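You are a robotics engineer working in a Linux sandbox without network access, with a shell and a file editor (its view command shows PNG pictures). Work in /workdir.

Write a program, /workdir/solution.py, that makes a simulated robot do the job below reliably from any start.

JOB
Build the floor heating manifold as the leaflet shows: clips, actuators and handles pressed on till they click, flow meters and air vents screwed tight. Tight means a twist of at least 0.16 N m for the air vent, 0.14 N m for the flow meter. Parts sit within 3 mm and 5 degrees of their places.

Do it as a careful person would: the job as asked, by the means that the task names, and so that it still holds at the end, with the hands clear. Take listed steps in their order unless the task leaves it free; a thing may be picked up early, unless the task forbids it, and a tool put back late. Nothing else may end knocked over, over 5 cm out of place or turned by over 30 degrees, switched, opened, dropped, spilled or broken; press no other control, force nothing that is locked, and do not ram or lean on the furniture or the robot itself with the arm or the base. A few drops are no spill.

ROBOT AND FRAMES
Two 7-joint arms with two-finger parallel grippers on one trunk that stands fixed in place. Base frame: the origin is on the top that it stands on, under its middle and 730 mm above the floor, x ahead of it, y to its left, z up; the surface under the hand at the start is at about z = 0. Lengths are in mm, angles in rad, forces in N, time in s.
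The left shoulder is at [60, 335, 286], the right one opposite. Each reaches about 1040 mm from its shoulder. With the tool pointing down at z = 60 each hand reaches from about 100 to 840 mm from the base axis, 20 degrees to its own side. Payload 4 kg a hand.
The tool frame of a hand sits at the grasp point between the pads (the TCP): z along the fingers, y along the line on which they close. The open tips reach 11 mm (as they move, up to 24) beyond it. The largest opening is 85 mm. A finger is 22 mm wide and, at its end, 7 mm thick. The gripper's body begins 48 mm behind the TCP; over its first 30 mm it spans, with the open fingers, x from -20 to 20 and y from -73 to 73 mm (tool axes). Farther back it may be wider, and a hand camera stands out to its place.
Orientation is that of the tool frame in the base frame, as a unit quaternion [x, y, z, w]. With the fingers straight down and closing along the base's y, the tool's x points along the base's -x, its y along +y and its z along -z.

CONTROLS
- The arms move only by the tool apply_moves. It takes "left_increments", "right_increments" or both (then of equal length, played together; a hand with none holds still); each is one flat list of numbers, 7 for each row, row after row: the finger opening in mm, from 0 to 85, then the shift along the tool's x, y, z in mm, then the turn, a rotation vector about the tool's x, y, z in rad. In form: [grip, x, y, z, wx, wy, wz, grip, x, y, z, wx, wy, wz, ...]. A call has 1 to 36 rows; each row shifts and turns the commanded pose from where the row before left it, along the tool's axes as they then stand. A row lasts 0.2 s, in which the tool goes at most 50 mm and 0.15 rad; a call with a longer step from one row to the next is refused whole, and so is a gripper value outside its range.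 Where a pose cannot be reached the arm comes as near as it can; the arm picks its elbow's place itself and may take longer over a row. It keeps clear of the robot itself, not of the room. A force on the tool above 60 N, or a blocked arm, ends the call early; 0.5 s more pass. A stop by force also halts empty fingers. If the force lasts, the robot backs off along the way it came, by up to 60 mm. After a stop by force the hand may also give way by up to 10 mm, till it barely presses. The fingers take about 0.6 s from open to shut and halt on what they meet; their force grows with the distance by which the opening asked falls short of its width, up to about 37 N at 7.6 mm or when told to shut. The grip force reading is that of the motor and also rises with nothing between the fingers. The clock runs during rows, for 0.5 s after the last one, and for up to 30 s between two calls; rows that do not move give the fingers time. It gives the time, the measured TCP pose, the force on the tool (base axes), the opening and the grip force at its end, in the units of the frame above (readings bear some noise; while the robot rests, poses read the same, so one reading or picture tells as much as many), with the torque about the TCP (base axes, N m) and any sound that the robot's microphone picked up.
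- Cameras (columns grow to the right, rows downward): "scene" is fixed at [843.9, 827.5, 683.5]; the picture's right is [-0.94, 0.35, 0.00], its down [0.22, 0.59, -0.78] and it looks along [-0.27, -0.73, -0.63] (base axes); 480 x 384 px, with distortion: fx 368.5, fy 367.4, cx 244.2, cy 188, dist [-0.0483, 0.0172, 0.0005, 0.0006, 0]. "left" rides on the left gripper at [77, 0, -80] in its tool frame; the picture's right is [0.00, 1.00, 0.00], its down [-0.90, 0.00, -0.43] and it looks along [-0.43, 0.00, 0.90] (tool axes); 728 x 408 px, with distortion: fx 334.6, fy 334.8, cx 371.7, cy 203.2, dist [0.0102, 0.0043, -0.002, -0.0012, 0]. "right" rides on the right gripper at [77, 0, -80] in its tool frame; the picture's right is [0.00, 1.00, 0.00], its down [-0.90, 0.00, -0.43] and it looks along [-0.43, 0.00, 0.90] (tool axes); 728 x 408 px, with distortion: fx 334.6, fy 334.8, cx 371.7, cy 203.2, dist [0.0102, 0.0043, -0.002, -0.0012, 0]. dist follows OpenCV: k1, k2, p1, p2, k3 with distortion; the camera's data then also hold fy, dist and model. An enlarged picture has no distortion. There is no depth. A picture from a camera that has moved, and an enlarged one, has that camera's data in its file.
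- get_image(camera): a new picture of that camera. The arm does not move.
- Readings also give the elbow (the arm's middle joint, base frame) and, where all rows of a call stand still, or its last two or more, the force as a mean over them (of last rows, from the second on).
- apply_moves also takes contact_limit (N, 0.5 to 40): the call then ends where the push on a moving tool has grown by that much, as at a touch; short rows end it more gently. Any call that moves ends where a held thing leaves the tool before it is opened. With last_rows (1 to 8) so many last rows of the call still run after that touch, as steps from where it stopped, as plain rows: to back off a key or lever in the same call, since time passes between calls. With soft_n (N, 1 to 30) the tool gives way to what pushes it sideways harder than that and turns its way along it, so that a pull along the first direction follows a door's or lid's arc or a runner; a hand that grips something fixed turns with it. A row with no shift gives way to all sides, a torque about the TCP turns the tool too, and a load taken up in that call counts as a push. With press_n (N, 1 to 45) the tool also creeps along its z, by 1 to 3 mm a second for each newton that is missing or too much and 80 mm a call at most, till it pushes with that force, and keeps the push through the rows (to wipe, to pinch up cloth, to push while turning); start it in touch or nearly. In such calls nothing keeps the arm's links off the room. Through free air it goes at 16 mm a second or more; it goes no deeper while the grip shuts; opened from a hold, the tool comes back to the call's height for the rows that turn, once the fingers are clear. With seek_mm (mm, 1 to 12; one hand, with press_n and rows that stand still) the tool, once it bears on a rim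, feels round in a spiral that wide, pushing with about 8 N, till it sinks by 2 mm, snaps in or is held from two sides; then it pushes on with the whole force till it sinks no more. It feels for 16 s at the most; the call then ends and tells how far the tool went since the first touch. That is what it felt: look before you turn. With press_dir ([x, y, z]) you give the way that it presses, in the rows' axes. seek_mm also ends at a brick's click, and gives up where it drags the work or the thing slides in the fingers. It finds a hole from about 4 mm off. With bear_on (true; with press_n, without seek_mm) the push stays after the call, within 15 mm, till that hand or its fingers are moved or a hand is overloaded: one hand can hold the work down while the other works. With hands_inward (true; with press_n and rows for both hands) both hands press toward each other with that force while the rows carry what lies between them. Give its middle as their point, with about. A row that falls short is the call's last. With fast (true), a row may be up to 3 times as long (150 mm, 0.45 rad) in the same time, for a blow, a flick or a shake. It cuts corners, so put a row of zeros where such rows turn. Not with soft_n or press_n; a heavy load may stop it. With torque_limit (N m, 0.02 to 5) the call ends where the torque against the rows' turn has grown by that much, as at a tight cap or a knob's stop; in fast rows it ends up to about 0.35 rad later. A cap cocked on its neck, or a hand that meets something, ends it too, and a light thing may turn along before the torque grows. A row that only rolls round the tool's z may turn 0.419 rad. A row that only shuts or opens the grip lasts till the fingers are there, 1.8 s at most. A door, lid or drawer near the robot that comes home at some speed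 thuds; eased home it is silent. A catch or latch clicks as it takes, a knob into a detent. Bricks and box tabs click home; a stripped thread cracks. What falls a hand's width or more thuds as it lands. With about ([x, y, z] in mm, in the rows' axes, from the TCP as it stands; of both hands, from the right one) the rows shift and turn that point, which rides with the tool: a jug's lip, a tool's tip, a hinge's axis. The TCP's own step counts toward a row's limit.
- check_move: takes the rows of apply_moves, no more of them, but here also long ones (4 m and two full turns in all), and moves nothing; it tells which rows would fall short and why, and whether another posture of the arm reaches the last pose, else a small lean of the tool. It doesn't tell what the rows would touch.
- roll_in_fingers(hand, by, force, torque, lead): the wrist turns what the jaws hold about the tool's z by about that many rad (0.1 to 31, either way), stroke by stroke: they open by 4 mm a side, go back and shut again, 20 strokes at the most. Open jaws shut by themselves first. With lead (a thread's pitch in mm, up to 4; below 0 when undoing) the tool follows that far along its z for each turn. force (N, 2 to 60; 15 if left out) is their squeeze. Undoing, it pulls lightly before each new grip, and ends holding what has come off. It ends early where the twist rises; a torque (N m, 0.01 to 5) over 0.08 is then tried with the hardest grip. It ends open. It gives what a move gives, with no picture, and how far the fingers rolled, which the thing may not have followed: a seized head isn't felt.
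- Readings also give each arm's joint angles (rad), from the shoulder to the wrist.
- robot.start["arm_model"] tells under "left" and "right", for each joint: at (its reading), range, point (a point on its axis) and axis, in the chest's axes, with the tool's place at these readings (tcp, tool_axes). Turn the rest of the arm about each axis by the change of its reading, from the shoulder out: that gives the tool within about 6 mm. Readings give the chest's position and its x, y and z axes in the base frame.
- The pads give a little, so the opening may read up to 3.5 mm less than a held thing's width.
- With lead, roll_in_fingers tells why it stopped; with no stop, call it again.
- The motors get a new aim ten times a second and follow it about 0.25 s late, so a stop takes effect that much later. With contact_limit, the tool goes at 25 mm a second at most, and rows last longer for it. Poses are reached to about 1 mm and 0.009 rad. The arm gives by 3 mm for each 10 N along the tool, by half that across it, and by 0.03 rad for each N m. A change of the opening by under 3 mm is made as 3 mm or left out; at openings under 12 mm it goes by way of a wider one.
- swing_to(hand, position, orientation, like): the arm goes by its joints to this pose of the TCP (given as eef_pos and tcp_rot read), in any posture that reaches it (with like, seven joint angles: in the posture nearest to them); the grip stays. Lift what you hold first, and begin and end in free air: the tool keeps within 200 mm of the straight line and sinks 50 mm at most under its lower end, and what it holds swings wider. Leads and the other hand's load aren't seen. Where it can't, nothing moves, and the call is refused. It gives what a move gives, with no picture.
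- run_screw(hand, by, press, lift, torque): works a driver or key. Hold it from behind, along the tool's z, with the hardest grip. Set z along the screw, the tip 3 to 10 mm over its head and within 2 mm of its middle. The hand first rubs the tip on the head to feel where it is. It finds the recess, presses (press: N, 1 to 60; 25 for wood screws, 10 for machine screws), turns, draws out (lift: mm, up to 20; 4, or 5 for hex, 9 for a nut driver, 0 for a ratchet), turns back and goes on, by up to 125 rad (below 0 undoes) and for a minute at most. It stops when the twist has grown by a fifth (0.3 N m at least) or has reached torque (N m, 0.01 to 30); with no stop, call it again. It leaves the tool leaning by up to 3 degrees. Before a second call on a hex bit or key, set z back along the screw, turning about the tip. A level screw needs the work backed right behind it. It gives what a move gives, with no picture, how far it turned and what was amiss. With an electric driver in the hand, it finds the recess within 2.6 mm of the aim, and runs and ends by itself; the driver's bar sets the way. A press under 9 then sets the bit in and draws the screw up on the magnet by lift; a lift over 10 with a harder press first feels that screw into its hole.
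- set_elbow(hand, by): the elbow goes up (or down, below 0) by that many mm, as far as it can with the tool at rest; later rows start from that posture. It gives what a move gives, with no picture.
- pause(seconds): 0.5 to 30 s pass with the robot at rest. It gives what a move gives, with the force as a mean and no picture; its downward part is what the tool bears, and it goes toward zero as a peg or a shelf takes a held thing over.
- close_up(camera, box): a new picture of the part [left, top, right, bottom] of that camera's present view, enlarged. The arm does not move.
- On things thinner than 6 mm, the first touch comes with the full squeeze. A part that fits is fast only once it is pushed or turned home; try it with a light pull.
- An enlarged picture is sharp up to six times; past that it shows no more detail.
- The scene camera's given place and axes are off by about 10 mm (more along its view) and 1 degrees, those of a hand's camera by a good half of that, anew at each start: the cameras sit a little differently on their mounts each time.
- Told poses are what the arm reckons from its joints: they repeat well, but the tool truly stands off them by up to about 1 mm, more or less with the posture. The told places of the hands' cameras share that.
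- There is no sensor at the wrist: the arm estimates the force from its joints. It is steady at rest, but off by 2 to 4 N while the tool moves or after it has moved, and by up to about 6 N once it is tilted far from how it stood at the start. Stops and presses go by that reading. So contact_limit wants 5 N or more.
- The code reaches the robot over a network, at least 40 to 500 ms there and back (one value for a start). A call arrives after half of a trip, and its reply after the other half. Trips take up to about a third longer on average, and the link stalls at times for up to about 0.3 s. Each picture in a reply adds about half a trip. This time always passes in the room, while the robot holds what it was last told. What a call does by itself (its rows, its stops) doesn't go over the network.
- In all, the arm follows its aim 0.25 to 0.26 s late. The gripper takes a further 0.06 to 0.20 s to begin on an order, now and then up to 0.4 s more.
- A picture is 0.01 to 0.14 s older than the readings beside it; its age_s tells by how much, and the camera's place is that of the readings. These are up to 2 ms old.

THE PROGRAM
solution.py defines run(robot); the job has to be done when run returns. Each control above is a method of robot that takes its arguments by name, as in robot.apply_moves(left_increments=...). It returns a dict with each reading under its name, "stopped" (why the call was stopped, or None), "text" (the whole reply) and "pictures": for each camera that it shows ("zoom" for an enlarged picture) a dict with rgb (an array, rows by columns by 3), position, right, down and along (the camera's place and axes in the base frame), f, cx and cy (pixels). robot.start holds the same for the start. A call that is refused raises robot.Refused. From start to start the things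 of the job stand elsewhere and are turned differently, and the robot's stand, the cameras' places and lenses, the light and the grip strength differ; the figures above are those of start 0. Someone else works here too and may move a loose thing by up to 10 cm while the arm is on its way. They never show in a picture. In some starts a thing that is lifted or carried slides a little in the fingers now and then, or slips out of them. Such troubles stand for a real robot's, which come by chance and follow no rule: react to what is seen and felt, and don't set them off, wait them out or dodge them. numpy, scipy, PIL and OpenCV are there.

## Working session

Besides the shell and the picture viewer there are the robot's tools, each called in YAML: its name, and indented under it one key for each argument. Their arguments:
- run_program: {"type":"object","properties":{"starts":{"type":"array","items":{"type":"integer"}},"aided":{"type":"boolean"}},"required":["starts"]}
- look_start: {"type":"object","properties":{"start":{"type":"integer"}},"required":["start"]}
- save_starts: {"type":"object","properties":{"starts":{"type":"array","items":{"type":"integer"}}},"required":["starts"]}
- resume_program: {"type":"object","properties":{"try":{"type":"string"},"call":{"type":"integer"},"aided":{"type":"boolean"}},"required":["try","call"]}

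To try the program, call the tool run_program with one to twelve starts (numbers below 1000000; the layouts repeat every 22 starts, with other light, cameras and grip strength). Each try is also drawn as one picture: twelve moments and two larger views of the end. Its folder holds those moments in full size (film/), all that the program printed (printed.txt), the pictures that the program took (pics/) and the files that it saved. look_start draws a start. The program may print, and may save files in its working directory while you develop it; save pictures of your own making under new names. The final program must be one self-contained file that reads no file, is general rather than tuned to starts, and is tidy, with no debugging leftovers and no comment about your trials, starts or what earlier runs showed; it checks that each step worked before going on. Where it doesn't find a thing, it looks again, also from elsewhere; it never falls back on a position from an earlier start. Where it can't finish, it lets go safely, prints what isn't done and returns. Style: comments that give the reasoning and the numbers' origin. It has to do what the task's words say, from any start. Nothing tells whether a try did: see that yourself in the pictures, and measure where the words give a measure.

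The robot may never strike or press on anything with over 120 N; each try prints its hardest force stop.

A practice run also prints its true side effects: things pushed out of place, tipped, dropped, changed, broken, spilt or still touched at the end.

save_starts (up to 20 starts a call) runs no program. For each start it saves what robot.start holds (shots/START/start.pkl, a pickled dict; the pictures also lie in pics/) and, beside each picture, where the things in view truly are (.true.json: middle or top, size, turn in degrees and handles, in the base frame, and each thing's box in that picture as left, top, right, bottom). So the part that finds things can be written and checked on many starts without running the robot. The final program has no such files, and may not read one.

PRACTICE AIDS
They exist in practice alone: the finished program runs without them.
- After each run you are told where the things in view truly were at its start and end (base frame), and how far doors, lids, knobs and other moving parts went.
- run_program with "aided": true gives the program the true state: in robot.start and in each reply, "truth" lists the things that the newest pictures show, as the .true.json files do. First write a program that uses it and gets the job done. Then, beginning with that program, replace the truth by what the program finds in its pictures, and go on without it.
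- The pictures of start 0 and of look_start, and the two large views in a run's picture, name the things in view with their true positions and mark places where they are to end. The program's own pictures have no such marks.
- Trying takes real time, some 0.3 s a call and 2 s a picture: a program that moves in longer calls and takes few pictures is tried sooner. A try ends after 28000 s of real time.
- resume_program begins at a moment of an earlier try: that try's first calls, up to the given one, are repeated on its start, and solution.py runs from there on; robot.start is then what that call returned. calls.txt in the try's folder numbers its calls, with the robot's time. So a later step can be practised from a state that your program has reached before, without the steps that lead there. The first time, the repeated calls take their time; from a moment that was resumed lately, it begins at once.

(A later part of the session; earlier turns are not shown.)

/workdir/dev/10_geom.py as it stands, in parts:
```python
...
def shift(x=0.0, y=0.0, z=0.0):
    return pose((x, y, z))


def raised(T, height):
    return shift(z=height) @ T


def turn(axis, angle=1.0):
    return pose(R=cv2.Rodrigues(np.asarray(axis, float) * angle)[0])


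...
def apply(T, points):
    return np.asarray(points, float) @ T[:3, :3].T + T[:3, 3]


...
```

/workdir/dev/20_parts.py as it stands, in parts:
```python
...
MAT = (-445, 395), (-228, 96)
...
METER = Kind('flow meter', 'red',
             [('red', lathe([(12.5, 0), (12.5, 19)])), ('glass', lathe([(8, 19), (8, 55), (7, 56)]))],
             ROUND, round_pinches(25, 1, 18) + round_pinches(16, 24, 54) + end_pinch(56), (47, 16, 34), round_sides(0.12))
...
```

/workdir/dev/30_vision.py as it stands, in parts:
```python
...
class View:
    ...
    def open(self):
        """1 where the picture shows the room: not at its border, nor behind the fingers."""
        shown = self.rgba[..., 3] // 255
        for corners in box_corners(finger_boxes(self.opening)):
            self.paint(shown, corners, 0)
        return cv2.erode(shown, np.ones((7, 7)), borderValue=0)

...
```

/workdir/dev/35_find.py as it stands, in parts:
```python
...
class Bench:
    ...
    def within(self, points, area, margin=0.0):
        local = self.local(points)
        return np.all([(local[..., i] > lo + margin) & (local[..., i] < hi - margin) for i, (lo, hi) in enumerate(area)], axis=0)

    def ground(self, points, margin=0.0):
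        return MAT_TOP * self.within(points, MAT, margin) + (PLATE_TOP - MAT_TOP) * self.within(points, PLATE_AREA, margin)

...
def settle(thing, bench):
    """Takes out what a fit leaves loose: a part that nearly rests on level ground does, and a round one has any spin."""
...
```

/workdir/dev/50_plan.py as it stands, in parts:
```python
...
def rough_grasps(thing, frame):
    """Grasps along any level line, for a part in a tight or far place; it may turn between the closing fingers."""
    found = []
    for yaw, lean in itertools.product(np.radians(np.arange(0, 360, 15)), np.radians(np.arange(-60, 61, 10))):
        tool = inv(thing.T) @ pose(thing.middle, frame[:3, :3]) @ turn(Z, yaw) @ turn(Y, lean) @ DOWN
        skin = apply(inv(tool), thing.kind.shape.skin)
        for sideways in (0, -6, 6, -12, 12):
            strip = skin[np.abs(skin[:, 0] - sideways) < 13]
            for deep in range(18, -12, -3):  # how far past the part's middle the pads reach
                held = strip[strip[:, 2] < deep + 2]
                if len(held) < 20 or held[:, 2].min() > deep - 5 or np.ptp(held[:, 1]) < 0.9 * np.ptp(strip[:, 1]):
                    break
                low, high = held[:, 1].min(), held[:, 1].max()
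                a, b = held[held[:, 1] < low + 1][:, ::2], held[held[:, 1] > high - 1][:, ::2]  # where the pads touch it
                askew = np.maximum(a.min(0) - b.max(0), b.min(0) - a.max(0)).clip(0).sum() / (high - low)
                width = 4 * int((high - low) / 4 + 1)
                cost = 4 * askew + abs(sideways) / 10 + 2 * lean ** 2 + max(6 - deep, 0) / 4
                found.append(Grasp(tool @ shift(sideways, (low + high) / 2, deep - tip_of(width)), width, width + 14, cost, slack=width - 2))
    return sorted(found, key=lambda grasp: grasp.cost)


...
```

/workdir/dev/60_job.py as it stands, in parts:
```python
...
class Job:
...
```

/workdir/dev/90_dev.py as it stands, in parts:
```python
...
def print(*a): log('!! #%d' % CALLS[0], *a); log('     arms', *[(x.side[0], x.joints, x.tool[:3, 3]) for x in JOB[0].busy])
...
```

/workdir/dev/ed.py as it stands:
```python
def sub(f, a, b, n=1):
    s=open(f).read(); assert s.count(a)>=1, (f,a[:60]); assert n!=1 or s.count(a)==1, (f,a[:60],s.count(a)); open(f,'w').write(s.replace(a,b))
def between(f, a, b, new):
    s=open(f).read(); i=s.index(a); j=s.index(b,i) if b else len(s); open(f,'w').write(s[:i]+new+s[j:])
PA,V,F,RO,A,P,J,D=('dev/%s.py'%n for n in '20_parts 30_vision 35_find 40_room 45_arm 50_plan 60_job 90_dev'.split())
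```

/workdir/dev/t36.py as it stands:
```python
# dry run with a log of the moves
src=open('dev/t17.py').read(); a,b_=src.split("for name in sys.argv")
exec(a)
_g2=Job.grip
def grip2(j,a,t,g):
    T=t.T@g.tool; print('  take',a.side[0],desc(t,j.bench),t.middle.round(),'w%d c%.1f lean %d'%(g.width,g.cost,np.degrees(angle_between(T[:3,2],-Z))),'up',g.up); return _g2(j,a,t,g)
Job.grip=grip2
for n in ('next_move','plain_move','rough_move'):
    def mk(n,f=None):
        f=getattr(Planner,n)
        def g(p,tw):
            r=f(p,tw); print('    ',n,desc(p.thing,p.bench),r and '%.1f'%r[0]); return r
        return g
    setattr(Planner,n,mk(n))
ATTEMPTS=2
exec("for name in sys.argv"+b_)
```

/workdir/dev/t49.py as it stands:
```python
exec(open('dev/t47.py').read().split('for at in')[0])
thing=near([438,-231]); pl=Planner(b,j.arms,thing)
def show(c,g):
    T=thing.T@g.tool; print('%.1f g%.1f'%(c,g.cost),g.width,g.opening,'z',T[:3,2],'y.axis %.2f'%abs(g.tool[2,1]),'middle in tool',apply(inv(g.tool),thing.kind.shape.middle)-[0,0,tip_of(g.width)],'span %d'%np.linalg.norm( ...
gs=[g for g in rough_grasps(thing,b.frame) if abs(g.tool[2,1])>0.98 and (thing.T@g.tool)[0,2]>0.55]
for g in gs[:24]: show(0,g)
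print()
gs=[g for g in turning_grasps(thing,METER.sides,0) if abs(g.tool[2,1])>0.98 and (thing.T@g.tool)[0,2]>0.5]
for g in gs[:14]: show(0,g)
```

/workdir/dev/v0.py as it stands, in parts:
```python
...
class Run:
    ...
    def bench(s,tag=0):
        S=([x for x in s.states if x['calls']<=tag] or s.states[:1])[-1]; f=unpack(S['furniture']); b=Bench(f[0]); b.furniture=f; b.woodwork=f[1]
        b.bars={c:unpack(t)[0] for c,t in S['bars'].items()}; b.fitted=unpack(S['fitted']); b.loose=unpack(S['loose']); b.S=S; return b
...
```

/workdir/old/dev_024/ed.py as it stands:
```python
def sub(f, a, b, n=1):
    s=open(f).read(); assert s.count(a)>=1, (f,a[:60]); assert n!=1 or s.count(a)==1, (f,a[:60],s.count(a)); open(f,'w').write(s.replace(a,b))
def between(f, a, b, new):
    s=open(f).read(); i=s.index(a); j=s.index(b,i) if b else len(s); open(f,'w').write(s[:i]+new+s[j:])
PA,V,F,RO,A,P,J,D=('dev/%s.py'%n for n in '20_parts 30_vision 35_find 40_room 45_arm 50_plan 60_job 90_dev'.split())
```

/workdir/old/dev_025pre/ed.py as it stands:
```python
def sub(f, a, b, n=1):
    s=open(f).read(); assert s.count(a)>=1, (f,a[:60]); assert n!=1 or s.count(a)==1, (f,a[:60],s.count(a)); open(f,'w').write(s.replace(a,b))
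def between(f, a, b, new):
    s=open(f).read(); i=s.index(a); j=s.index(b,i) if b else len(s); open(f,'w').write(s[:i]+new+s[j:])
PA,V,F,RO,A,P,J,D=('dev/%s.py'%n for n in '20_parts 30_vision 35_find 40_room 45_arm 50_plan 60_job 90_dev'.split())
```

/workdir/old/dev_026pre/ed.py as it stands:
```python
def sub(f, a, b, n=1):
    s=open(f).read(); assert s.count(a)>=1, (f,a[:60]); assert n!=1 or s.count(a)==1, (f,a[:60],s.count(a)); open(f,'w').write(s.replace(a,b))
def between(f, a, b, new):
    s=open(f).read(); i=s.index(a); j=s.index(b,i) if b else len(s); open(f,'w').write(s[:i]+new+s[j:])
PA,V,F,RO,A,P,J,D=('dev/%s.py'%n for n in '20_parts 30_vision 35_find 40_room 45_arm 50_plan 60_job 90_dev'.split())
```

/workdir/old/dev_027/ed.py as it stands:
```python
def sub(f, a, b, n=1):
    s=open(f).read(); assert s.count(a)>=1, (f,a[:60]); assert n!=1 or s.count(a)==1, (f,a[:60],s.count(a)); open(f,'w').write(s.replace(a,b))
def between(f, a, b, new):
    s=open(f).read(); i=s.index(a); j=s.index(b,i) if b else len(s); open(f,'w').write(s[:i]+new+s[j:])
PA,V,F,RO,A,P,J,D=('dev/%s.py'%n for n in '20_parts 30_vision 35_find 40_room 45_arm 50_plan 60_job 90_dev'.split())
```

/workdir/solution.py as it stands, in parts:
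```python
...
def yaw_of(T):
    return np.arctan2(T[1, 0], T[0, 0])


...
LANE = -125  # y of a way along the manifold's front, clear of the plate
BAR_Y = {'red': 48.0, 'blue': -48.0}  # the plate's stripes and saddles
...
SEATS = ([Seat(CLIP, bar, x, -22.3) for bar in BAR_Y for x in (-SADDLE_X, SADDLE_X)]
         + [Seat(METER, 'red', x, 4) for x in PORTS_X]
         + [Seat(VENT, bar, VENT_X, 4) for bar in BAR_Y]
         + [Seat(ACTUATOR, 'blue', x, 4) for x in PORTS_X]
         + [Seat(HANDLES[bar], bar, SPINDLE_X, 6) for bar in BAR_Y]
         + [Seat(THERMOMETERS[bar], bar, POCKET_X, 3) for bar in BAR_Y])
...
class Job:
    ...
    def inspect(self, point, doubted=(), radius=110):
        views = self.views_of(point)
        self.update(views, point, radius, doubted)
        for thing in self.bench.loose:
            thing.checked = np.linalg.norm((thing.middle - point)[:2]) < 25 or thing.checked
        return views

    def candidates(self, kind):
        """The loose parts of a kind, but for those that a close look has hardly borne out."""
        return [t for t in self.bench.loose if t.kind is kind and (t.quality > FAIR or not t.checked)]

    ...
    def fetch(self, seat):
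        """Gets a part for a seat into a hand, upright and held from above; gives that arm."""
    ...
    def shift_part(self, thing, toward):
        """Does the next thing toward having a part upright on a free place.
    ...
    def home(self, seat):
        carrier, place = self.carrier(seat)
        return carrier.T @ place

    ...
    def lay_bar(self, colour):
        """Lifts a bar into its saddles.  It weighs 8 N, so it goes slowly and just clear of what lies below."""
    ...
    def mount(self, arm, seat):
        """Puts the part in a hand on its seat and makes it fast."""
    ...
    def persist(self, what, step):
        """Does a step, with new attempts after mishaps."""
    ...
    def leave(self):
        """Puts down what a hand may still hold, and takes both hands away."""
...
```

```bash
cd /workdir; sed -i 's/^thing=near(\[438,-231\]); pl=/b.loose.remove(near([380,-137])); thing=near([438,-231]); pl=/; s/for g in gs\[:24\]: show(0,g)/for c,_,g in pl.picks(rough_grasps(thing,b.frame))[:8]: show(c,g)/' dev/t49.py; echo "print(pl.next_move(b.frame[:3,3])[0])" >> dev/t49.py; OMP_NUM_THREADS=1 python3 dev/t49.py
```

```text
4.1 g2.6 60 74 z [ 0.62 -0.17 -0.77] y.axis 0.83 middle in tool [-6.    1.51 -6.  ] span 660 low 3.5 arm 1.5 room [12] [6] True
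4.2 g2.8 60 74 z [ 0.64  0.   -0.77] y.axis 0.95 middle in tool [-0.    0.99  0.  ] span 651 low 4.3 arm 1.4 room [9] [6] True
4.2 g2.6 60 74 z [ 0.64  0.   -0.77] y.axis 0.95 middle in tool [-6.    0.89 -3.  ] span 658 low 5.8 arm 1.6 room [12] [6] True
4.2 g2.5 60 74 z [ 0.64  0.   -0.77] y.axis 0.95 middle in tool [-12.     0.89  -6.  ] span 664 low 7.4 arm 1.7 room [12] [6] True
4.3 g2.5 60 74 z [ 0.64  0.   -0.77] y.axis 0.95 middle in tool [-12.     0.89  -9.  ] span 666 low 5.1 arm 1.9 room [12] [6] True
4.5 g2.5 60 74 z [ 0.64  0.   -0.77] y.axis 0.95 middle in tool [-12.     0.89 -12.  ] span 668 low 2.8 arm 2.0 room [9] [6] True
4.6 g3.2 60 74 z [ 0.74 -0.2  -0.64] y.axis 0.83 middle in tool [-6.    1.65 -6.  ] span 623 low 3.6 arm 1.3 room [6] [6] True
4.7 g3.2 60 68 z [ 0.62 -0.17 -0.77] y.axis 0.83 middle in tool [-6.    1.51 -6.  ] span 660 low 3.5 arm 1.5 room [12] [4] True

0.0 g3.0 56 72 z [ 0.52  0.27 -0.81] y.axis 1.00 middle in tool [-8.  0. -2.] span 718 low 3.8 arm 100.0 room [12] [4] True
0.0 g3.0 56 72 z [ 0.52  0.27 -0.81] y.axis 1.00 middle in tool [ 8.  0. -2.] span 718 low 3.8 arm 100.0 room [-1] [-1] True
0.0 g3.1 56 72 z [ 0.65  0.3  -0.7 ] y.axis 1.00 middle in tool [-8.  0. -4.] span 681 low 2.2 arm 70.2 room [-1] [-1] True
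0.0 g3.1 56 72 z [ 0.71  0.31 -0.64] y.axis 1.00 middle in tool [-8.  0. -4.] span 665 low 2.3 arm 3.0 room [-1] [-1] True
0.0 g3.2 56 72 z [ 0.58  0.28 -0.76] y.axis 1.00 middle in tool [-8.  0. -2.] span 698 low 3.7 arm 100.0 room [4] [4] True
0.0 g3.2 56 72 z [ 0.58  0.28 -0.76] y.axis 1.00 middle in tool [ 8.  0. -2.] span 698 low 3.7 arm 100.0 room [-1] [-1] True
0.0 g3.3 56 72 z [ 0.65  0.3  -0.7 ] y.axis 1.00 middle in tool [-8.  0. -2.] span 679 low 3.6 arm 3.0 room [-1] [-1] True
0.0 g3.4 56 72 z [ 0.52  0.27 -0.81] y.axis 1.00 middle in tool [-4.  0. -1.] span 714 low 2.3 arm 100.0 room [12] [4] True
0.0 g3.4 56 72 z [ 0.52  0.27 -0.81] y.axis 1.00 middle in tool [ 4.  0. -1.] span 714 low 2.3 arm 100.0 room [-1] [-1] True
0.0 g3.4 56 72 z [ 0.71  0.31 -0.64] y.axis 1.00 middle in tool [-8.  0. -2.] span 663 low 3.6 arm 2.9 room [-1] [-1] True
0.0 g3.5 56 72 z [ 0.76  0.32 -0.57] y.axis 1.00 middle in tool [-8.  0. -2.] span 650 low 3.6 arm 3.0 room [-1] [-1] True
0.0 g3.7 56 72 z [ 0.81  0.32 -0.5 ] y.axis 1.00 middle in tool [-8.  0. -4.] span 640 low 2.6 arm 100.0 room [-1] [-1] True
0.0 g3.8 56 72 z [ 0.58  0.28 -0.76] y.axis 1.00 middle in tool [-4.  0. -0.] span 694 low 2.7 arm 100.0 room [-1] [-1] True
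0.0 g3.8 56 72 z [ 0.58  0.28 -0.76] y.axis 1.00 middle in tool [ 4.  0. -0.] span 694 low 2.7 arm 100.0 room [-1] [-1] TrueTraceback (most recent call last):
  File "/workdir/dev/t49.py", line 10, in <module>
    print(pl.next_move(b.frame[:3,3])[0])
          ~~~~~~~~~~~~~~~~~~~~~~~~~~~^^^
TypeError: 'NoneType' object is not subscriptable
```

```bash
cd /workdir; python3 - <<'E'
exec(open('dev/ed.py').read())
sub(P,"cost = 4 * askew +","cost = 6 * askew +")
E
cat > dev/t50.py <<'E'
# dry run with a log of the moves; lying parts settle as a close look would show them
exec(open('dev/t36.py').read().split('ATTEMPTS=2')[0])
def upd(j,views,centre,radius,doubted=()):
    for t in doubted:
        if t.kind is METER and abs(t.tilt-1.62)<0.13 and (j.bench.within(t.middle,MAT,20) or not j.bench.within(t.middle,MAT,-20)):
            ax=t.T[:3,2]; t.T=shift(*t.middle)@turn(Z,np.arctan2(ax[1],ax[0]))@turn(Y,np.pi/2+0.12)@shift(z=-28); t.T=raised(t.T,j.bench.ground(t.middle)-apply(t.T,METER.shape.corners)[:,2].min()); settle(t,j.bench)
Job.update=upd; ATTEMPTS=3
exec("for name in sys.argv"+b_)
E
(VERB=1 OMP_NUM_THREADS=1 python3 dev/t50.py 027_start28 > v/a.txt 2>&1 &); VERB=1 OMP_NUM_THREADS=1 python3 dev/t50.py 036_start72 2>&1 | tail -n +22 | cut -c1-170; sleep 20; tail -n +22 v/a.txt | grep -v '^  take'| cut -c1-200
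```

```text
     next_move clip[-463.9 -134.1   16. ] t86 q0.59 7.3
  take r clip[-463.9 -134.1   16. ] t86 q0.59 [ 208. -343.   16.] w48 c2.8 lean 48 up [0. 0. 1.]
  take r clip[-200. -140.   29.] t0 q0.55 [ 398. -160.   29.] w48 c0.3 lean 0 up None
clip at 110 mm on the return bar: done
     next_move flow meter[ 247.3 -100.7   26.3] t96 q0.61 7.6
  take l flow meter[ 247.3 -100.7   26.3] t96 q0.61 [686. 184.  26.] w25 c1.2 lean 4 up [ 0.99  0.   -0.12]
     next_move flow meter[ 260.  -100.    26.3] t96 q0.55 8.4
  take l flow meter[ 260.  -100.    26.3] t96 q0.55 [695. 194.  26.] w16 c3.5 lean 34 up [0. 0. 1.]
  take l flow meter[220.  60.  43.] t0 q0.55 [553. 278.  43.] w16 c0.3 lean 0 up None
flow meter at 75 mm on the flow bar: done
     next_move flow meter[ 438.3 -230.9   11.3] t96 q0.63 22.5
  take l flow meter[ 438.3 -230.9   11.3] t96 q0.63 [913. 227.  11.] w56 c6.4 lean 40 up [ 0.7   0.7  -0.12]
     next_move flow meter[ 125.6 -257.6   11.3] t96 q0.70 9.3
  take r flow meter[ 125.6 -257.6   11.3] t96 q0.70 [711. -13.  11.] w25 c3.0 lean 17 up [ 0.96  0.26 -0.12]
     next_move flow meter[   0.  -180.    26.3] t96 q0.55 7.7
  take r flow meter[   0.  -180.    26.3] t96 q0.55 [568. -47.  26.] w16 c3.4 lean 29 up [0. 0. 1.]
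  take r flow meter[-200. -140.   43.] t0 q0.55 [ 398. -160.   43.] w16 c0.0 lean 0 up None
flow meter at 25 mm on the flow bar: done
     next_move flow meter[ 220.  -100.    26.3] t96 q0.55 7.7
  take l flow meter[ 220.  -100.    26.3] t96 q0.55 [666. 165.  26.] w25 c1.3 lean 29 up [ 0.99  0.   -0.12]
     next_move flow meter[ 220.  -100.    26.3] t96 q0.55 8.3
  take l flow meter[ 220.  -100.    26.3] t96 q0.55 [666. 165.  26.] w25 c1.2 lean 25 up [ 0.99  0.   -0.12]
     next_move flow meter[ 260.  -100.    26.3] t96 q0.55 8.9
  take l flow meter[ 260.  -100.    26.3] t96 q0.55 [695. 194.  26.] w16 c3.5 lean 34 up [0. 0. 1.]
  take l flow meter[220.  60.  43.] t0 q0.55 [553. 278.  43.] w16 c0.3 lean 0 up None
flow meter at -25 mm on the flow bar: done
     next_move flow meter[ 379.9 -136.8   23.4] t99 q0.65 10.2
  take l flow meter[ 379.9 -136.8   23.4] t99 q0.65 [805. 253.  23.] w56 c3.2 lean 31 up [ 0.86 -0.5  -0.12]
     next_move flow meter[ 220.  -100.    26.3] t96 q0.55 8.5
  take l flow meter[ 220.  -100.    26.3] t96 q0.55 [666. 165.  26.] w25 c1.2 lean 25 up [ 0.99  0.   -0.12]
     next_move flow meter[ 260.  -100.    26.3] t96 q0.55 9.2
  take l flow meter[ 260.  -100.    26.3] t96 q0.55 [695. 194.  26.] w16 c3.5 lean 35 up [0. 0. 1.]
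  take l flow meter[220.  60.  43.] t0 q0.55 [553. 278.  43.] w16 c0.3 lean 0 up None
flow meter at -75 mm on the flow bar: done
     next_move air vent[340.  60.  30.] t89 q0.55 3.8
  take l air vent[340.  60.  30.] t89 q0.55 [638. 363.  30.] w30 c1.0 lean 39 up [0. 0. 1.]
  take l air vent[340.  60.  40.] t0 q0.55 [638. 363.  40.] w30 c0.3 lean 0 up None
air vent at 145 mm on the flow bar: done
     next_move air vent[374.3 -53.3  30. ] t89 q0.58 4.6
  take l air vent[374.3 -53.3  30. ] t89 q0.58 [742. 307.  30.] w30 c1.0 lean 44 up [0. 0. 1.]
  take l air vent[340.  60.  40.] t0 q0.55 [638. 363.  40.] w30 c0.3 lean 0 up None
air vent at 145 mm on the return bar: done
  take l actuator[260.  -0.  40.] t0 q0.55 [624. 264.  40.] w38 c0.3 lean 0 up None
actuator at 75 mm on the return bar: done
     next_move actuator[-276.5  -48.8   34. ] t89 q0.69 5.2
  take r actuator[-276.5  -48.8   34. ] t89 q0.69 [ 280. -150.   34.] w38 c1.0 lean 54 up [0. 0. 1.]
  take r actuator[-200. -140.   40.] t0 q0.55 [ 398. -160.   40.] w38 c0.3 lean 0 up None
actuator at 25 mm on the return bar: done
     next_move actuator[-412.1  -35.1   34. ] t90 q0.77 5.1
  take r actuator[-412.1  -35.1   34. ] t90 q0.77 [ 174. -236.   34.] w38 c1.0 lean 44 up [0. 0. 1.]
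  take r actuator[-200. -140.   40.] t0 q0.55 [ 398. -160.   40.] w38 c0.3 lean 0 up None
actuator at -25 mm on the return bar: done
     next_move actuator[-246.9  187.4   19. ] t89 q0.58 5.0
  take r actuator[-246.9  187.4   19. ] t89 q0.58 [133.  38.  19.] w38 c1.2 lean 44 up [0. 0. 1.]
  take r actuator[-200. -140.   40.] t0 q0.55 [ 398. -160.   40.] w38 c0.3 lean 0 up None
actuator at -75 mm on the return bar: done
     next_move red handle[-457.6 -224.7   18.1] t27 q0.68 6.7
  take r red handle[-457.6 -224.7   18.1] t27 q0.68 [ 276. -403.   18.] w17 c2.2 lean 35 up [0. 0. 1.]
  take r red handle[-200. -140.   27.] t0 q0.55 [ 398. -160.   27.] w17 c0.3 lean 0 up None
red handle at -193 mm on the flow bar: done
     next_move blue handle[-391.6 -223.6   23.5] t89 q0.80 6.4
  take r blue handle[-391.6 -223.6   23.5] t89 q0.80 [ 322. -355.   24.] w52 c2.9 lean 54 up [0. 0. 1.]
  take r blue handle[-200. -140.   27.] t0 q0.55 [ 398. -160.   27.] w17 c0.3 lean 0 up None
blue handle at -193 mm on the return bar: done
     next_move red thermometer[ 313.  -187.7   36.6] t0 q0.56 7.1
  take r red thermometer[ 313.  -187.7   36.6] t0 q0.56 [794. 169.  37.] w38 c2.4 lean 35 up [0.39 0.68 0.62]
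  take r red thermometer[   0.  -180.    27.4] t51 q0.55 [568. -47.  27.] w38 c0.3 lean 51 up None
red thermometer at -143 mm on the flow bar: done
  take l blue thermometer[ 243.2 -187.    37.2] t0 q0.58 [744. 120.  37.] w38 c0.9 lean 0 up None
blue thermometer at -143 mm on the return bar: done
036_start72 rows 5610 loaded 2017 z pct [ 46.  66.  98. 127. 153.] over manifold 573 off mat 53 low ok 43 43 swings [3, 0] swivels 23 dev 4.2 leaflet/mast/spare [ 57.43 1
     next_move flow meter[ 247.3 -100.2   26.3] t96 q0.77 8.1
flow meter at 75 mm on the flow bar: done
     next_move flow meter[ 440.  -230.9   11.3] t96 q0.66 None
     plain_move flow meter[ 440.  -230.9   11.3] t96 q0.66 None
     rough_move flow meter[ 440.  -230.9   11.3] t96 q0.66 4.2
     next_move flow meter[340.   60.   26.3] t96 q0.55 8.1
flow meter at 25 mm on the flow bar: done
     next_move flow meter[ 381.5 -136.3   26.3] t96 q0.65 9.0
     next_move flow meter[340.   60.   26.3] t96 q0.55 8.2
flow meter at -25 mm on the flow bar: done
     next_move flow meter[ 126.  -256.3   11.3] t96 q0.54 9.3
     next_move flow meter[  -0.  -180.    26.3] t96 q0.55 7.3
flow meter at -75 mm on the flow bar: done
     next_move air vent[375.2 -54.   30. ] t89 q0.68 4.4
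air vent at 145 mm on the flow bar: done
     next_move air vent[259.7  -0.3  30. ] t89 q0.55 2.7
     next_move air vent[260.  -0.  30.] t90 q0.55 2.7
air vent at 145 mm on the return bar: done
     next_move actuator[-277.9  -48.    34. ] t90 q0.75 5.5
actuator at 75 mm on the return bar: done
     next_move actuator[-248.8  189.    19. ] t89 q0.58 5.3
actuator at 25 mm on the return bar: done
     next_move actuator[-413.   -35.2   34. ] t90 q0.73 5.5
actuator at -25 mm on the return bar: done
     next_move actuator[-278.7   58.9   34. ] t90 q0.68 5.1
     next_move actuator[-200. -140.   34.] t90 q0.55 3.7
actuator at -75 mm on the return bar: done
     next_move red handle[-458.6 -225.7   17.6] t23 q0.73 6.2
red handle at -193 mm on the flow bar: done
     next_move blue handle[-392.4 -224.7   23.5] t90 q0.74 6.1
blue handle at -193 mm on the return bar: done
     next_move red thermometer[ 314.1 -189.3   36.2] t0 q0.56 6.5
red thermometer at -143 mm on the flow bar: done
     next_move blue thermometer[ 244.9 -189.4   36.7] t0 q0.59 6.3
blue thermometer at -143 mm on the return bar: done
027_start28 rows 5506 loaded 2055 z pct [ 45.  61.  96. 126. 150.] over manifold 562 off mat 50 low ok 41 41 swings [0, 0] swivels 12 dev 4.2 leaflet/mast/spare [ 67.92 166.83   0.11] awk 1.6 184s
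```

```bash
cd /workdir; cat > dev/e8.py <<'E'
def EXTRA(j):
    j.persist('survey', j.survey); b = j.bench
    try:
        if abs(yaw_of(b.frame) - np.pi / 4) < 0.2:
            j.persist('clearing', j.clear_site)
            j.persist('bar', lambda: j.lay_bar('red')); j.bars_to_do.remove('red')
            j.persist('bar', lambda: j.lay_bar('blue')); j.bars_to_do.remove('blue'); b.reserved = (-280, 220), (LANE, 130)
            seat = SEATS[4]; at = [apply(b.frame, (438, -231, 10))]
            def step():
                for _ in range(8):
                    if b.tried: at[0] = b.tried[-1]
                    t = min(j.candidates(METER), key=lambda t: np.linalg.norm(t.middle - at[0]))
                    if not t.checked: j.inspect(t.middle, [t])
                    elif t.tilt < 0.1: return
                    else: j.shift_part(t, j.home(seat)[:3, 3])
            b.tried.clear(); j.persist('far meter', step); b.tried.clear()
            j.to_do.insert(0, j.to_do.pop(-2)); seat = j.to_do[0]
            j.persist(seat, lambda: j.mount(j.fetch(seat), seat))
        else:
            j.persist('clearing', j.clear_site)
            for c in BAR_Y: j.persist('bar', lambda: j.lay_bar(c)); j.bars_to_do.remove(c)
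    except (Stuck, Hopeless) as e: print('GAVE UP', e)
    j.leave()
_run = run
def run(robot):
    _run(robot); raise RuntimeError('end of the experiment')
E
cat build.py; python3 build.py dev/e8.py; tail -5 solution.py
```

```text
"""build.py [final] | [RUN CALL] [extra.py]"""
import sys,glob,ast
a=sys.argv[1:]
parts=[open(f).read().strip('\n') for f in sorted(glob.glob('dev/[0-8][0-9]_*.py'))]
s=parts[0]+'\n\n'+'\n\n\n'.join(parts[1:])+'\n'
if a[:1]!=['final']:
    s+='\n\n'+open('dev/90_dev.py').read()
    for x in a:
        if x.endswith('.py'): s+=open(x).read()
    if a and not a[0].endswith('.py'):
        S=[l for l in open(f'runs/{a[0]}/states.txt') if f"'calls': {a[1]}," in l][-1]
        s+='RESUME = '+S
open('solution.py','w').write(s); compile(s,'s','exec'); print(len(s.split('\n')),'lines')
2431 lines
    except (Stuck, Hopeless) as e: print('GAVE UP', e)
    j.leave()
_run = run
def run(robot):
    _run(robot); raise RuntimeError('end of the experiment')
```

run_program:
  starts: [72,28,41]
  aided: true

```text
start 72: the program crashed; ended at 588 s after 216 calls; force stops 0; side effects: none; picture: runs/037_start72/film.png
truly, at the start (base frame, mm): flow bar middle [511.0, -29.0, 52.0], turned 45.0 degrees; dial thermometer middle [795.0, 170.0, 36.0], turned 45.0 degrees; return bar middle [558.0, -76.0, 52.0], turned 45.0 degrees; dial thermometer middle [746.0, 121.0, 36.0], turned 45.0 degrees; saddle clip middle [388.0, -233.0, 24.0], turned 65.0 degrees; saddle clip middle [205.0, -343.0, 17.0], turned -128.0 degrees; saddle clip middle [294.0, -246.0, 24.0], turned 78.0 degrees; saddle clip middle [227.0, -293.0, 29.0], turned 45.0 degrees; flow meter middle [685.0, 186.0, 26.0], turned 150.0 degrees; flow meter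 middle [913.0, 229.0, 11.0], turned 162.0 degrees; flow meter middle [710.0, -10.0, 11.0], turned -38.0 degrees; flow meter middle [805.0, 255.0, 26.0], turned 84.0 degrees; air vent middle [626.0, 161.0, 30.0], turned 150.0 degrees; air vent middle [743.0, 308.0, 30.0], turned 81.0 degrees; loop actuator middle [278.0, -150.0, 34.0], turned -155.0 degrees; loop actuator middle [172.0, -237.0, 34.0], turned 160.0 degrees
truly, at the end (base frame, mm): flow bar middle [387.0, 95.0, 63.0], turned 45.0 degrees; dial thermometer middle [305.0, 14.0, 96.0], turned -126.0 degrees; return bar middle [455.0, 27.0, 63.0], turned 45.0 degrees; dial thermometer middle [746.0, 121.0, 36.0], turned 45.0 degrees; saddle clip middle [388.0, -233.0, 24.0], turned 75.0 degrees; saddle clip middle [205.0, -343.0, 17.0], turned -128.0 degrees; saddle clip middle [294.0, -246.0, 24.0], turned 86.0 degrees; saddle clip middle [227.0, -293.0, 29.0], turned 45.0 degrees; flow meter middle [685.0, 186.0, 26.0], turned 150.0 degrees; flow meter middle [539.0, -46.0, 43.0], turned -5.0 degrees; flow meter middle [710.0, -10.0, 11.0], turned -38.0 degrees; flow meter middle [803.0, 256.0, 26.0], turned 141.0 degrees; air vent middle [636.0, 365.0, 30.0], turned 136.0 degrees; air vent middle [743.0, 308.0, 30.0], turned 81.0 degrees; loop actuator middle [278.0, -150.0, 34.0], turned -155.0 degrees; loop actuator middle [172.0, -237.0, 34.0], turned 160.0 degrees
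Traceback (most recent call last):
  File "solution.py", line 2430, in run
    _run(robot); raise RuntimeError('end of the experiment')
                 ^^^^^^^^^^^^^^^^^^^^^^^^^^^^^^^^^^^^^^^^^^^
RuntimeError: end of the experiment

start 28: the program crashed; ended at 636 s after 235 calls; force stops 0; side effects: none; picture: runs/037_start28/film.png
truly, at the start (base frame, mm): flow bar middle [511.0, -29.0, 52.0], turned 45.0 degrees; dial thermometer middle [795.0, 170.0, 36.0], turned 45.0 degrees; return bar middle [558.0, -76.0, 52.0], turned 45.0 degrees; dial thermometer middle [746.0, 121.0, 36.0], turned 45.0 degrees; saddle clip middle [388.0, -233.0, 24.0], turned 65.0 degrees; saddle clip middle [205.0, -343.0, 17.0], turned -128.0 degrees; saddle clip middle [294.0, -246.0, 24.0], turned 78.0 degrees; saddle clip middle [227.0, -293.0, 29.0], turned 45.0 degrees; flow meter middle [685.0, 186.0, 26.0], turned 150.0 degrees; flow meter middle [913.0, 229.0, 11.0], turned 162.0 degrees; flow meter middle [710.0, -10.0, 11.0], turned -38.0 degrees; flow meter middle [805.0, 255.0, 26.0], turned 84.0 degrees; air vent middle [626.0, 161.0, 30.0], turned 150.0 degrees; air vent middle [743.0, 308.0, 30.0], turned 81.0 degrees; loop actuator middle [278.0, -150.0, 34.0], turned -155.0 degrees; loop actuator middle [172.0, -237.0, 34.0], turned 160.0 degrees
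truly, at the end (base frame, mm): flow bar middle [387.0, 95.0, 63.0], turned 45.0 degrees; dial thermometer middle [305.0, 14.0, 96.0], turned -108.0 degrees; return bar middle [455.0, 28.0, 63.0], turned 45.0 degrees; dial thermometer middle [746.0, 121.0, 36.0], turned 45.0 degrees; saddle clip middle [388.0, -233.0, 24.0], turned 75.0 degrees; saddle clip middle [205.0, -343.0, 17.0], turned -128.0 degrees; saddle clip middle [294.0, -246.0, 24.0], turned 86.0 degrees; saddle clip middle [227.0, -293.0, 29.0], turned 45.0 degrees; flow meter middle [685.0, 186.0, 26.0], turned 149.0 degrees; flow meter middle [609.0, 336.0, 43.0], turned 10.0 degrees; flow meter middle [710.0, -10.0, 11.0], turned -38.0 degrees; flow meter middle [803.0, 256.0, 26.0], turned 141.0 degrees; air vent middle [624.0, 209.0, 40.0], turned 84.0 degrees; air vent middle [743.0, 308.0, 30.0], turned 81.0 degrees; loop actuator middle [278.0, -150.0, 34.0], turned -155.0 degrees; loop actuator middle [172.0, -237.0, 34.0], turned 160.0 degrees
Traceback (most recent call last):
  File "solution.py", line 2430, in run
    _run(robot); raise RuntimeError('end of the experiment')
                 ^^^^^^^^^^^^^^^^^^^^^^^^^^^^^^^^^^^^^^^^^^^
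RuntimeError: end of the experiment

start 41: the program crashed; ended at 278 s after 106 calls; force stops 0; side effects: none; picture: runs/037_start41/film.png
truly, at the start (base frame, mm): flow bar middle [582.0, 40.0, 52.0], turned 90.0 degrees; dial thermometer middle [642.0, 383.0, 36.0], turned 90.0 degrees; return bar middle [648.0, 40.0, 52.0], turned 90.0 degrees; dial thermometer middle [642.0, 313.0, 36.0], turned 90.0 degrees; saddle clip middle [688.0, -225.0, 21.0], turned 21.0 degrees; saddle clip middle [585.0, -200.0, 24.0], turned 75.0 degrees; saddle clip middle [684.0, -394.0, 18.0], turned -90.0 degrees; saddle clip middle [568.0, -347.0, 29.0], turned 90.0 degrees; flow meter middle [531.0, 260.0, 26.0], turned -123.0 degrees; flow meter middle [555.0, 490.0, 11.0], turned 104.0 degrees; flow meter middle [438.0, 291.0, 26.0], turned 148.0 degrees; flow meter middle [435.0, 348.0, 26.0], turned 67.0 degrees; air vent middle [404.0, 478.0, 21.0], turned 91.0 degrees; air vent middle [409.0, 412.0, 30.0], turned -4.0 degrees; loop actuator middle [485.0, -222.0, 40.0], turned 90.0 degrees; loop actuator middle [506.0, -318.0, 34.0], turned 93.0 degrees
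truly, at the end (base frame, mm): flow bar middle [405.0, 40.0, 63.0], turned 90.0 degrees; dial thermometer middle [642.0, 383.0, 36.0], turned 90.0 degrees; return bar middle [502.0, 40.0, 63.0], turned 90.0 degrees; dial thermometer middle [642.0, 313.0, 36.0], turned 90.0 degrees; saddle clip middle [688.0, -225.0, 21.0], turned 21.0 degrees; saddle clip middle [585.0, -200.0, 24.0], turned 85.0 degrees; saddle clip middle [684.0, -394.0, 18.0], turned -90.0 degrees; saddle clip middle [568.0, -347.0, 29.0], turned 90.0 degrees; flow meter middle [536.0, 329.0, 26.0], turned -62.0 degrees; flow meter middle [555.0, 490.0, 11.0], turned 104.0 degrees; flow meter middle [438.0, 291.0, 26.0], turned 148.0 degrees; flow meter middle [435.0, 348.0, 26.0], turned 67.0 degrees; air vent middle [402.0, 478.0, 21.0], turned 103.0 degrees; air vent middle [409.0, 412.0, 30.0], turned -4.0 degrees; loop actuator middle [485.0, -222.0, 40.0], turned 90.0 degrees; loop actuator middle [506.0, -318.0, 34.0], turned 93.0 degrees
Traceback (most recent call last):
  File "solution.py", line 2430, in run
    _run(robot); raise RuntimeError('end of the experiment')
                 ^^^^^^^^^^^^^^^^^^^^^^^^^^^^^^^^^^^^^^^^^^^
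RuntimeError: end of the experiment
```

```bash
cd /workdir; for s in 72 28 41; do echo "=== $s"; grep -v '^   #[0-9]* apply\|^     arms' runs/037_start$s/log.txt | cut -c1-210 | tail -62; done
```

```text
=== 72
   #44 find_bar return bar[ -28.5 -194.    51.9] t0 q0.54 [-0.   0.1 -0.3]
survey [439.9  80.4   0. ] 45.0 ['flow bar[ -28.1 -128.3   51.7] t0 q0.62', 'return bar[ -28.5 -194.    51.9] t0 q0.54', 'leaflet[ 69.1 255.9 132. ] t0 q0.00'] 
  blue handle[-390.2 -223.5   24.9] t86 q0.81; actuator[-411.3  -35.1   34. ] t90 q0.78; flow meter[ 127.1 -257.4    8.5] t93 q0.71; red handle[-456.4 -224.9   17.4] t25 q0.70; clip[-332.  -128.4   24. ] t89 q0
!! #53 survey: done
  #59 update [-193.1   -0. ] actuator[-218.4   21.4   34. ] t90 q0.68; actuator[-277.4  -46.3   34. ] t89 q0.74
  #65 update [-218.4   21.4] actuator[-218.3   21.5   34. ] t90 q0.71; actuator[-277.4  -46.5   34. ] t90 q0.69
  take l actuator[-218.3   21.5   34. ] t90 q0.71 w38/54 c1.2 lean -29 z 49.1
   #68 see actuator q0.72 [-0.3 -0.9  0.4] [-0.1  0.  -0.2]
  put [267.5  13.   50.7] lean 60 tilt 0
   low_way 155 top 120 [[-218, 21], [-195, -125], [-5, -125], [184, -125], [260, -11]]
   #74 hand actuator q0.75 [-0.2  0.2  0.2] [-0.3 -0.7 -0.4]
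  #85 update [189.6 -75.6] air vent[187.4 -74.   30. ] t90 q0.72; flow meter[246.9 -99.2  26.3] t96 q0.73; actuator[260.    0.3  40. ] t0 q0.55
  take l air vent[187.4 -74.   30. ] t90 q0.72 w30/46 c0.6 lean 0 z 45.3
   #88 see air vent q0.77 [ 0.1  0.6 -0.1] [-0.  -0.   0.2]
  put [340.   60.   45.3] lean 0 tilt 90
   low_way 42 top 90 [[188, -73], [225, -41], [262, -8], [299, 24], [337, 57]]
   #92 hand air vent q0.63 [-0.2  0.3  0. ] [ 0.1 -0.4  0.1]
!! #96 clearing: done
== #96 bar red (cpu 79, pics 32, 520 s, sim 300)
  take l flow bar[ -28.1 -128.3   51.7] t0 q0.62 w30/52 c2.2 lean 0 z 71.7
   #99 see flow bar q0.56 [-0.4  1.6  0.1] [ 0.1 -0.1 -0.1]
   #106 hand flow bar q0.56 [-0.8  0.3  0.5] [-0.1 -1.  -0. ]
   #113 see flow bar q0.58 [-0.2  1.  -0.1] [-0.   0.  -0.1]
!! #113 bar: done
== #113 bar blue (cpu 82, pics 35, 602 s, sim 337)
  take l return bar[ -28.5 -194.    51.9] t0 q0.54 w30/52 c0.7 lean 0 z 47.8
   #115 see return bar q0.60 [-0.2  1.1  0.3] [ 0.1 -0.1  0.1]
   #122 hand return bar q0.57 [ 0.3  0.2 -0.7] [0.1 0.4 0.3]
   #129 see return bar q0.58 [-0.1  1.  -0.1] [ 0.  -0.  -0.1]
!! #129 bar: done
  #136 update [ 438.7 -230.4] flow meter[ 438.5 -230.1   11.3] t96 q0.73
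  take l flow meter[ 438.5 -230.1   11.3] t96 q0.73 w60/74 c2.6 lean 39 z 27.7
   #139 see flow meter q0.77 [-0.1  0.1 -0. ] [ 0.   0.  -0.5]
  put [  24.5 -159.8   43.2] lean 13 tilt 96
   low_way 97 top 84 [[438, -229], [337, -170], [224, -128], [105, -125], [20, -160]]
   #143 hand flow meter q0.79 [ 0.7 -0.2 -1.2] [-0.2  5.8  0.1]
  #154 update [  20.6 -159.8] flow meter[  31.7 -167.6   26.3] t96 q0.75
  take r flow meter[  31.7 -167.6   26.3] t96 q0.75 w16/32 c2.9 lean -39 z 43.7
   #158 see flow meter q0.89 [ 1.2 -1.3 -0.2] [-0.1 -0.   0.3]
  put [ -29.9 -177.2   62.2] lean 56 tilt 0
   low_way 150 top 59 [[33, -169], [33, -120], [33, -120], [33, -120], [-20, -155]]
   #164 hand flow meter q0.57 [ 0.  -0.1  0.2] [-0.4  0.3 -0.6]
!! #168 far meter: done
== #168 fetch red thermometer at -143 mm on the flow bar (cpu 98, pics 48, 870 s, sim 475)
  #175 update [ 313.2 -187.8] red thermometer[ 314.3 -187.2   36.9] t0 q0.72; blue thermometer[ 244.3 -186.8   37.5] t0 q0.81; flow meter[ 379.2 -133.2   26.3] t96 q0.63
  take r red thermometer[ 314.3 -187.2   36.9] t0 q0.72 w38/54 c2.4 lean 34 z 60.1
   #182 see red thermometer q0.95 [ 1.1 -2.2 -0.2] [ 0.  -0.   0.1]
  put [-183.1 -171.5   49.6] lean -16 tilt 51
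   low_way 120 top 91 [[316, -189], [230, -125], [80, -125], [-70, -125]]
   #188 hand red thermometer q0.58 [ 1.1 -0.3  1.3] [-0.1  4.6 -0. ]
  #199 update [-179.8 -160.2] red thermometer[-179.8 -157.3   27.4] t51 q0.68; clip[-256.2 -185.7   24. ] t89 q0.75
  take r red thermometer[-179.8 -157.3   27.4] t51 q0.68 w38/54 c0.3 lean 51 z 44.2
   #202 see red thermometer q0.85 [-0.8 -0.7  0.1] [-0.1 -0.  -0.8]
== #205 mount red thermometer at -143 mm on the flow bar (cpu 109, pics 57, 1028 s, sim 563)
   low_way 104 top 127 [[-181, -158], [-225, -124], [-185, -125], [-144, -76]]
   #207 hand red thermometer q0.82 [-0.  -0.2  0.6] [ 0.  -0.1  0. ]
   #208 local bar [ 1.4 -1.2 -0. ]
   high 1.5
   #215 local bar [ 1.5 -1.4  0. ]
   #215 see red thermometer q0.92 [0.2 0.5 0.5] [-0.1  0.  -1.6]
!! #215 red thermometer at -143 mm on the flow bar: done
== end #216 cpu 111 pics 60 {'apply_moves': 870, 'sim': 587, 'swing_to': 33, 'get_image': 46, 'close_up': 20} 395 MB
=== 28
   #63 see actuator q0.85 [ 1.2 -0.6  0.3] [-0.1  0.   0.1]
  put [-284.9   60.    50.7] lean 60 tilt 0
   low_way 143 top 92 [[-218, 19], [-296, -102], [-301, -44], [-301, -44], [-301, 50]]
   #72 hand actuator q0.66 [-0.3  0.3  0.5] [-0.1 -0.8 -0.2]
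  #83 update [188.6 -74.8] air vent[187.3 -75.1  30. ] t90 q0.78; flow meter[ 247.3 -100.    26.3] t96 q0.74
  take l air vent[187.3 -75.1  30. ] t90 q0.78 w30/46 c5.9 lean -28 z 51.1
   #86 see air vent q0.75 [-0.6  0.4 -0.1] [-0.  -0.   0.1]
  put [235.5 -24.6  45.8] lean 65 tilt 0
   low_way 62 top 55 [[187, -75], [187, -46], [187, -46], [187, -46], [215, -41]]
   #90 hand air vent q0.71 [ 0.1  0.2 -0.1] [ 0.1 -0.7 -0. ]
!! #94 clearing: done
== #94 bar red (cpu 73, pics 32, 509 s, sim 288)
  take l flow bar[ -28.4 -128.3   51.9] t0 q0.64 w30/52 c1.9 lean 0 z 71.8
   #97 see flow bar q0.62 [-1.2  0.1  0.3] [ 0.1 -0.1 -0. ]
   #104 hand flow bar q0.58 [-0.3  0.3 -0.2] [ 0.  -0.1  0.1]
   #111 see flow bar q0.61 [-0.5 -0.4  0.1] [ 0.1 -0.1  0.2]
!! #111 bar: done
== #111 bar blue (cpu 75, pics 35, 599 s, sim 328)
  take l return bar[ -28.4 -194.4   51.8] t0 q0.57 w30/52 c0.7 lean 0 z 47.8
   #113 see return bar q0.64 [-1.   0.1  0.3] [ 0.  -0.1 -0.1]
   #119 hand return bar q0.60 [ 0.3  0.2 -0.7] [0.  0.4 0.2]
   #126 see return bar q0.61 [-0.1 -0.3  0.1] [ 0.  -0.1  0.1]
!! #126 bar: done
  #133 update [ 439.7 -230.8] flow meter[ 438.7 -230.1   11.3] t96 q0.70
  take l flow meter[ 438.7 -230.1   11.3] t96 q0.70 w60/74 c2.8 lean 39 z 26.2
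   #136 see flow meter q0.75 [-0.2 -0.9  0.1] [ 0.   0.  -0.2]
  put [301.7  24.4  46. ] lean 13 tilt 96
   low_way 65 top 74 [[438, -231], [375, -182], [312, -134], [300, -60], [300, 20]]
   #140 hand flow meter q0.16 [ 0.9 -0.   0.4] [-0.   0.4  0. ]
  #151 update [300.9  19.7] flow meter[272.2   9.2  26.3] t96 q0.78; air vent[219.9 -40.4  40. ] t0 q0.75; air vent[375.  -54.3  30. ] t90 q0.71
  #157 update [272.2   9.2] flow meter[272.5   9.2  26.3] t96 q0.80; air vent[220.1 -40.5  40. ] t0 q0.76
  take l flow meter[272.5   9.2  26.3] t96 q0.80 w25/41 c1.2 lean 0 z 44.2
   #160 see flow meter q0.84 [-0.3 -0.6  0.2] [-0.  -0.  -0.1]
  put [241.8  35.1  44.2] lean 0 tilt 96
   low_way 106 top 46 [[272, 8], [276, 5], [276, 5], [276, 5], [263, 36]]
   #164 hand flow meter q0.70 [0.1 0.3 0.1] [-0.   0.2  0.2]
  #175 update [260.4  39.6] flow meter[259.6  39.9  26.3] t96 q0.77; air vent[220.4 -40.5  40. ] t0 q0.71
  take l flow meter[259.6  39.9  26.3] t96 q0.77 w16/32 c2.9 lean -39 z 43.7
   #178 see flow meter q0.75 [ 0.2 -0.6 -0. ] [ 0.  -0.   0.3]
  put [314.   74.   62.2] lean 56 tilt 0
   low_way 129 top 73 [[260, 39], [260, -11], [260, -11], [260, -11], [299, 59]]
   #183 hand flow meter q0.52 [-0.1  0.3 -0.1] [-0.  -0.3 -0. ]
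!! #187 far meter: done
== #187 fetch red thermometer at -143 mm on the flow bar (cpu 99, pics 56, 967 s, sim 514)
  #194 update [ 314.5 -189.2] red thermometer[ 314.4 -189.1   36.4] t0 q0.70; blue thermometer[ 244.1 -189.    36.6] t0 q0.74; flow meter[ 379.5 -133.5   26.3] t96 q0.66
  take r red thermometer[ 314.4 -189.1   36.4] t0 q0.70 w38/54 c1.8 lean 34 z 59.6
   #203 see red thermometer q0.91 [ 0.9 -0.4  0.6] [-0.   0.   1.2]
  put [  -3.1 -191.5   49.6] lean -16 tilt 51
   low_way 88 top 72 [[315, -189], [270, -125], [160, -125], [50, -125]]
   #208 hand red thermometer q0.59 [ 1.7 -0.   0.1] [ 0.   5.3 -0. ]
  #219 update [   0.5 -179.9] red thermometer[  -1.9 -175.3   27.4] t51 q0.64
  take r red thermometer[  -1.9 -175.3   27.4] t51 q0.64 w38/54 c2.5 lean 51 z 44.2
   #222 see red thermometer q0.84 [-0.5 -0.   0.3] [-0.1 -0.  -0.1]
== #224 mount red thermometer at -143 mm on the flow bar (cpu 109, pics 65, 1136 s, sim 611)
   low_way 104 top 127 [[-3, -176], [-43, -125], [-145, -97], [-145, -77]]
   #226 hand red thermometer q0.82 [ 0.1 -0.  -0.2] [-0.1 -0.6 -0. ]
   #227 local bar [ 0.5 -0.2 -0. ]
   high 1.0
   #234 local bar [ 0.5 -0.3 -0. ]
   #234 see red thermometer q0.93 [0.7 0.2 1.1] [-0.1  0.3 -0.5]
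!! #234 red thermometer at -143 mm on the flow bar: done
== end #235 cpu 111 pics 68 {'apply_moves': 978, 'sim': 636, 'get_image': 56, 'close_up': 25, 'swing_to': 21} 397 MB
=== 41
   #42 find_bar flow bar[ -28.4 -128.2   51.9] t0 q0.65 [-0.  0.  0.]
   #42 find_bar return bar[ -28.5 -194.4   51.9] t0 q0.60 [0. 0. 0.]
survey [453.3  68.    0. ] 90.0 ['flow bar[ -28.4 -128.2   51.9] t0 q0.65', 'return bar[ -28.5 -194.4   51.9] t0 q0.60', 'leaflet[-86.1 247.8 132. ] t0 q0.00'] 
  flow meter[280.3  18.4  26.3] t96 q0.80; blue handle[-459.5 -161.3   13. ] t90 q0.79; actuator[-289.6  -30.5   40. ] t0 q0.76; red handle[-351.5 -216.4   23.5] t89 q0.75; flow meter[193.1 -77.5  26.3] t96 q0.
!! #51 survey: done
  #57 update [-193.1    0. ] actuator[-289.8  -31.2   40. ] t0 q0.75
  #63 update [193.1 -77.5] flow meter[192.6 -77.7  26.3] t96 q0.82; flow meter[223.1  15.7  26.3] t96 q0.66
  take l flow meter[192.6 -77.7  26.3] t96 q0.82 w25/41 c2.5 lean 14 z 47.6
   #66 see flow meter q0.80 [-0.  -0.3  0.1] [-0.   0.  -0.3]
  put [270.6 -90.6  48.3] lean 0 tilt 96
   low_way 47 top 43 [[193, -79], [195, -31], [215, -45], [215, -45], [253, -75]]
   #70 hand flow meter q0.76 [-2.  -0.2  2.4] [ 0.1 -3.1  1. ]
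!! #74 clearing: done
== #74 bar red (cpu 72, pics 27, 344 s, sim 206)
  take l flow bar[ -28.4 -128.2   51.9] t0 q0.65 w30/52 c1.9 lean 0 z 71.8
   #77 see flow bar q0.60 [-0.5 -0.4  0.2] [ 0.1 -0.  -0. ]
   #83 hand flow bar q0.58 [-0.3  0.1 -0.1] [ 0.  -0.2  0.1]
   #90 see flow bar q0.61 [-0.2  0.1  0. ] [ 0.1  0.  -0.1]
!! #90 bar: done
== #90 bar blue (cpu 74, pics 30, 426 s, sim 242)
  take l return bar[ -28.5 -194.4   51.9] t0 q0.60 w30/52 c0.7 lean 0 z 47.9
   #92 see return bar q0.66 [-0.5 -0.3  0.4] [ 0.2 -0.1 -0. ]
   #98 hand return bar q0.53 [-1.   0.2 14.6] [-0.  -0.1  0.4]
   #105 see return bar q0.62 [-0.   0.1  0.1] [ 0.1 -0.   0. ]
!! #105 bar: done
== end #106 cpu 77 pics 33 {'apply_moves': 381, 'sim': 278, 'swing_to': 11, 'get_image': 26, 'close_up': 7} 395 MB
```

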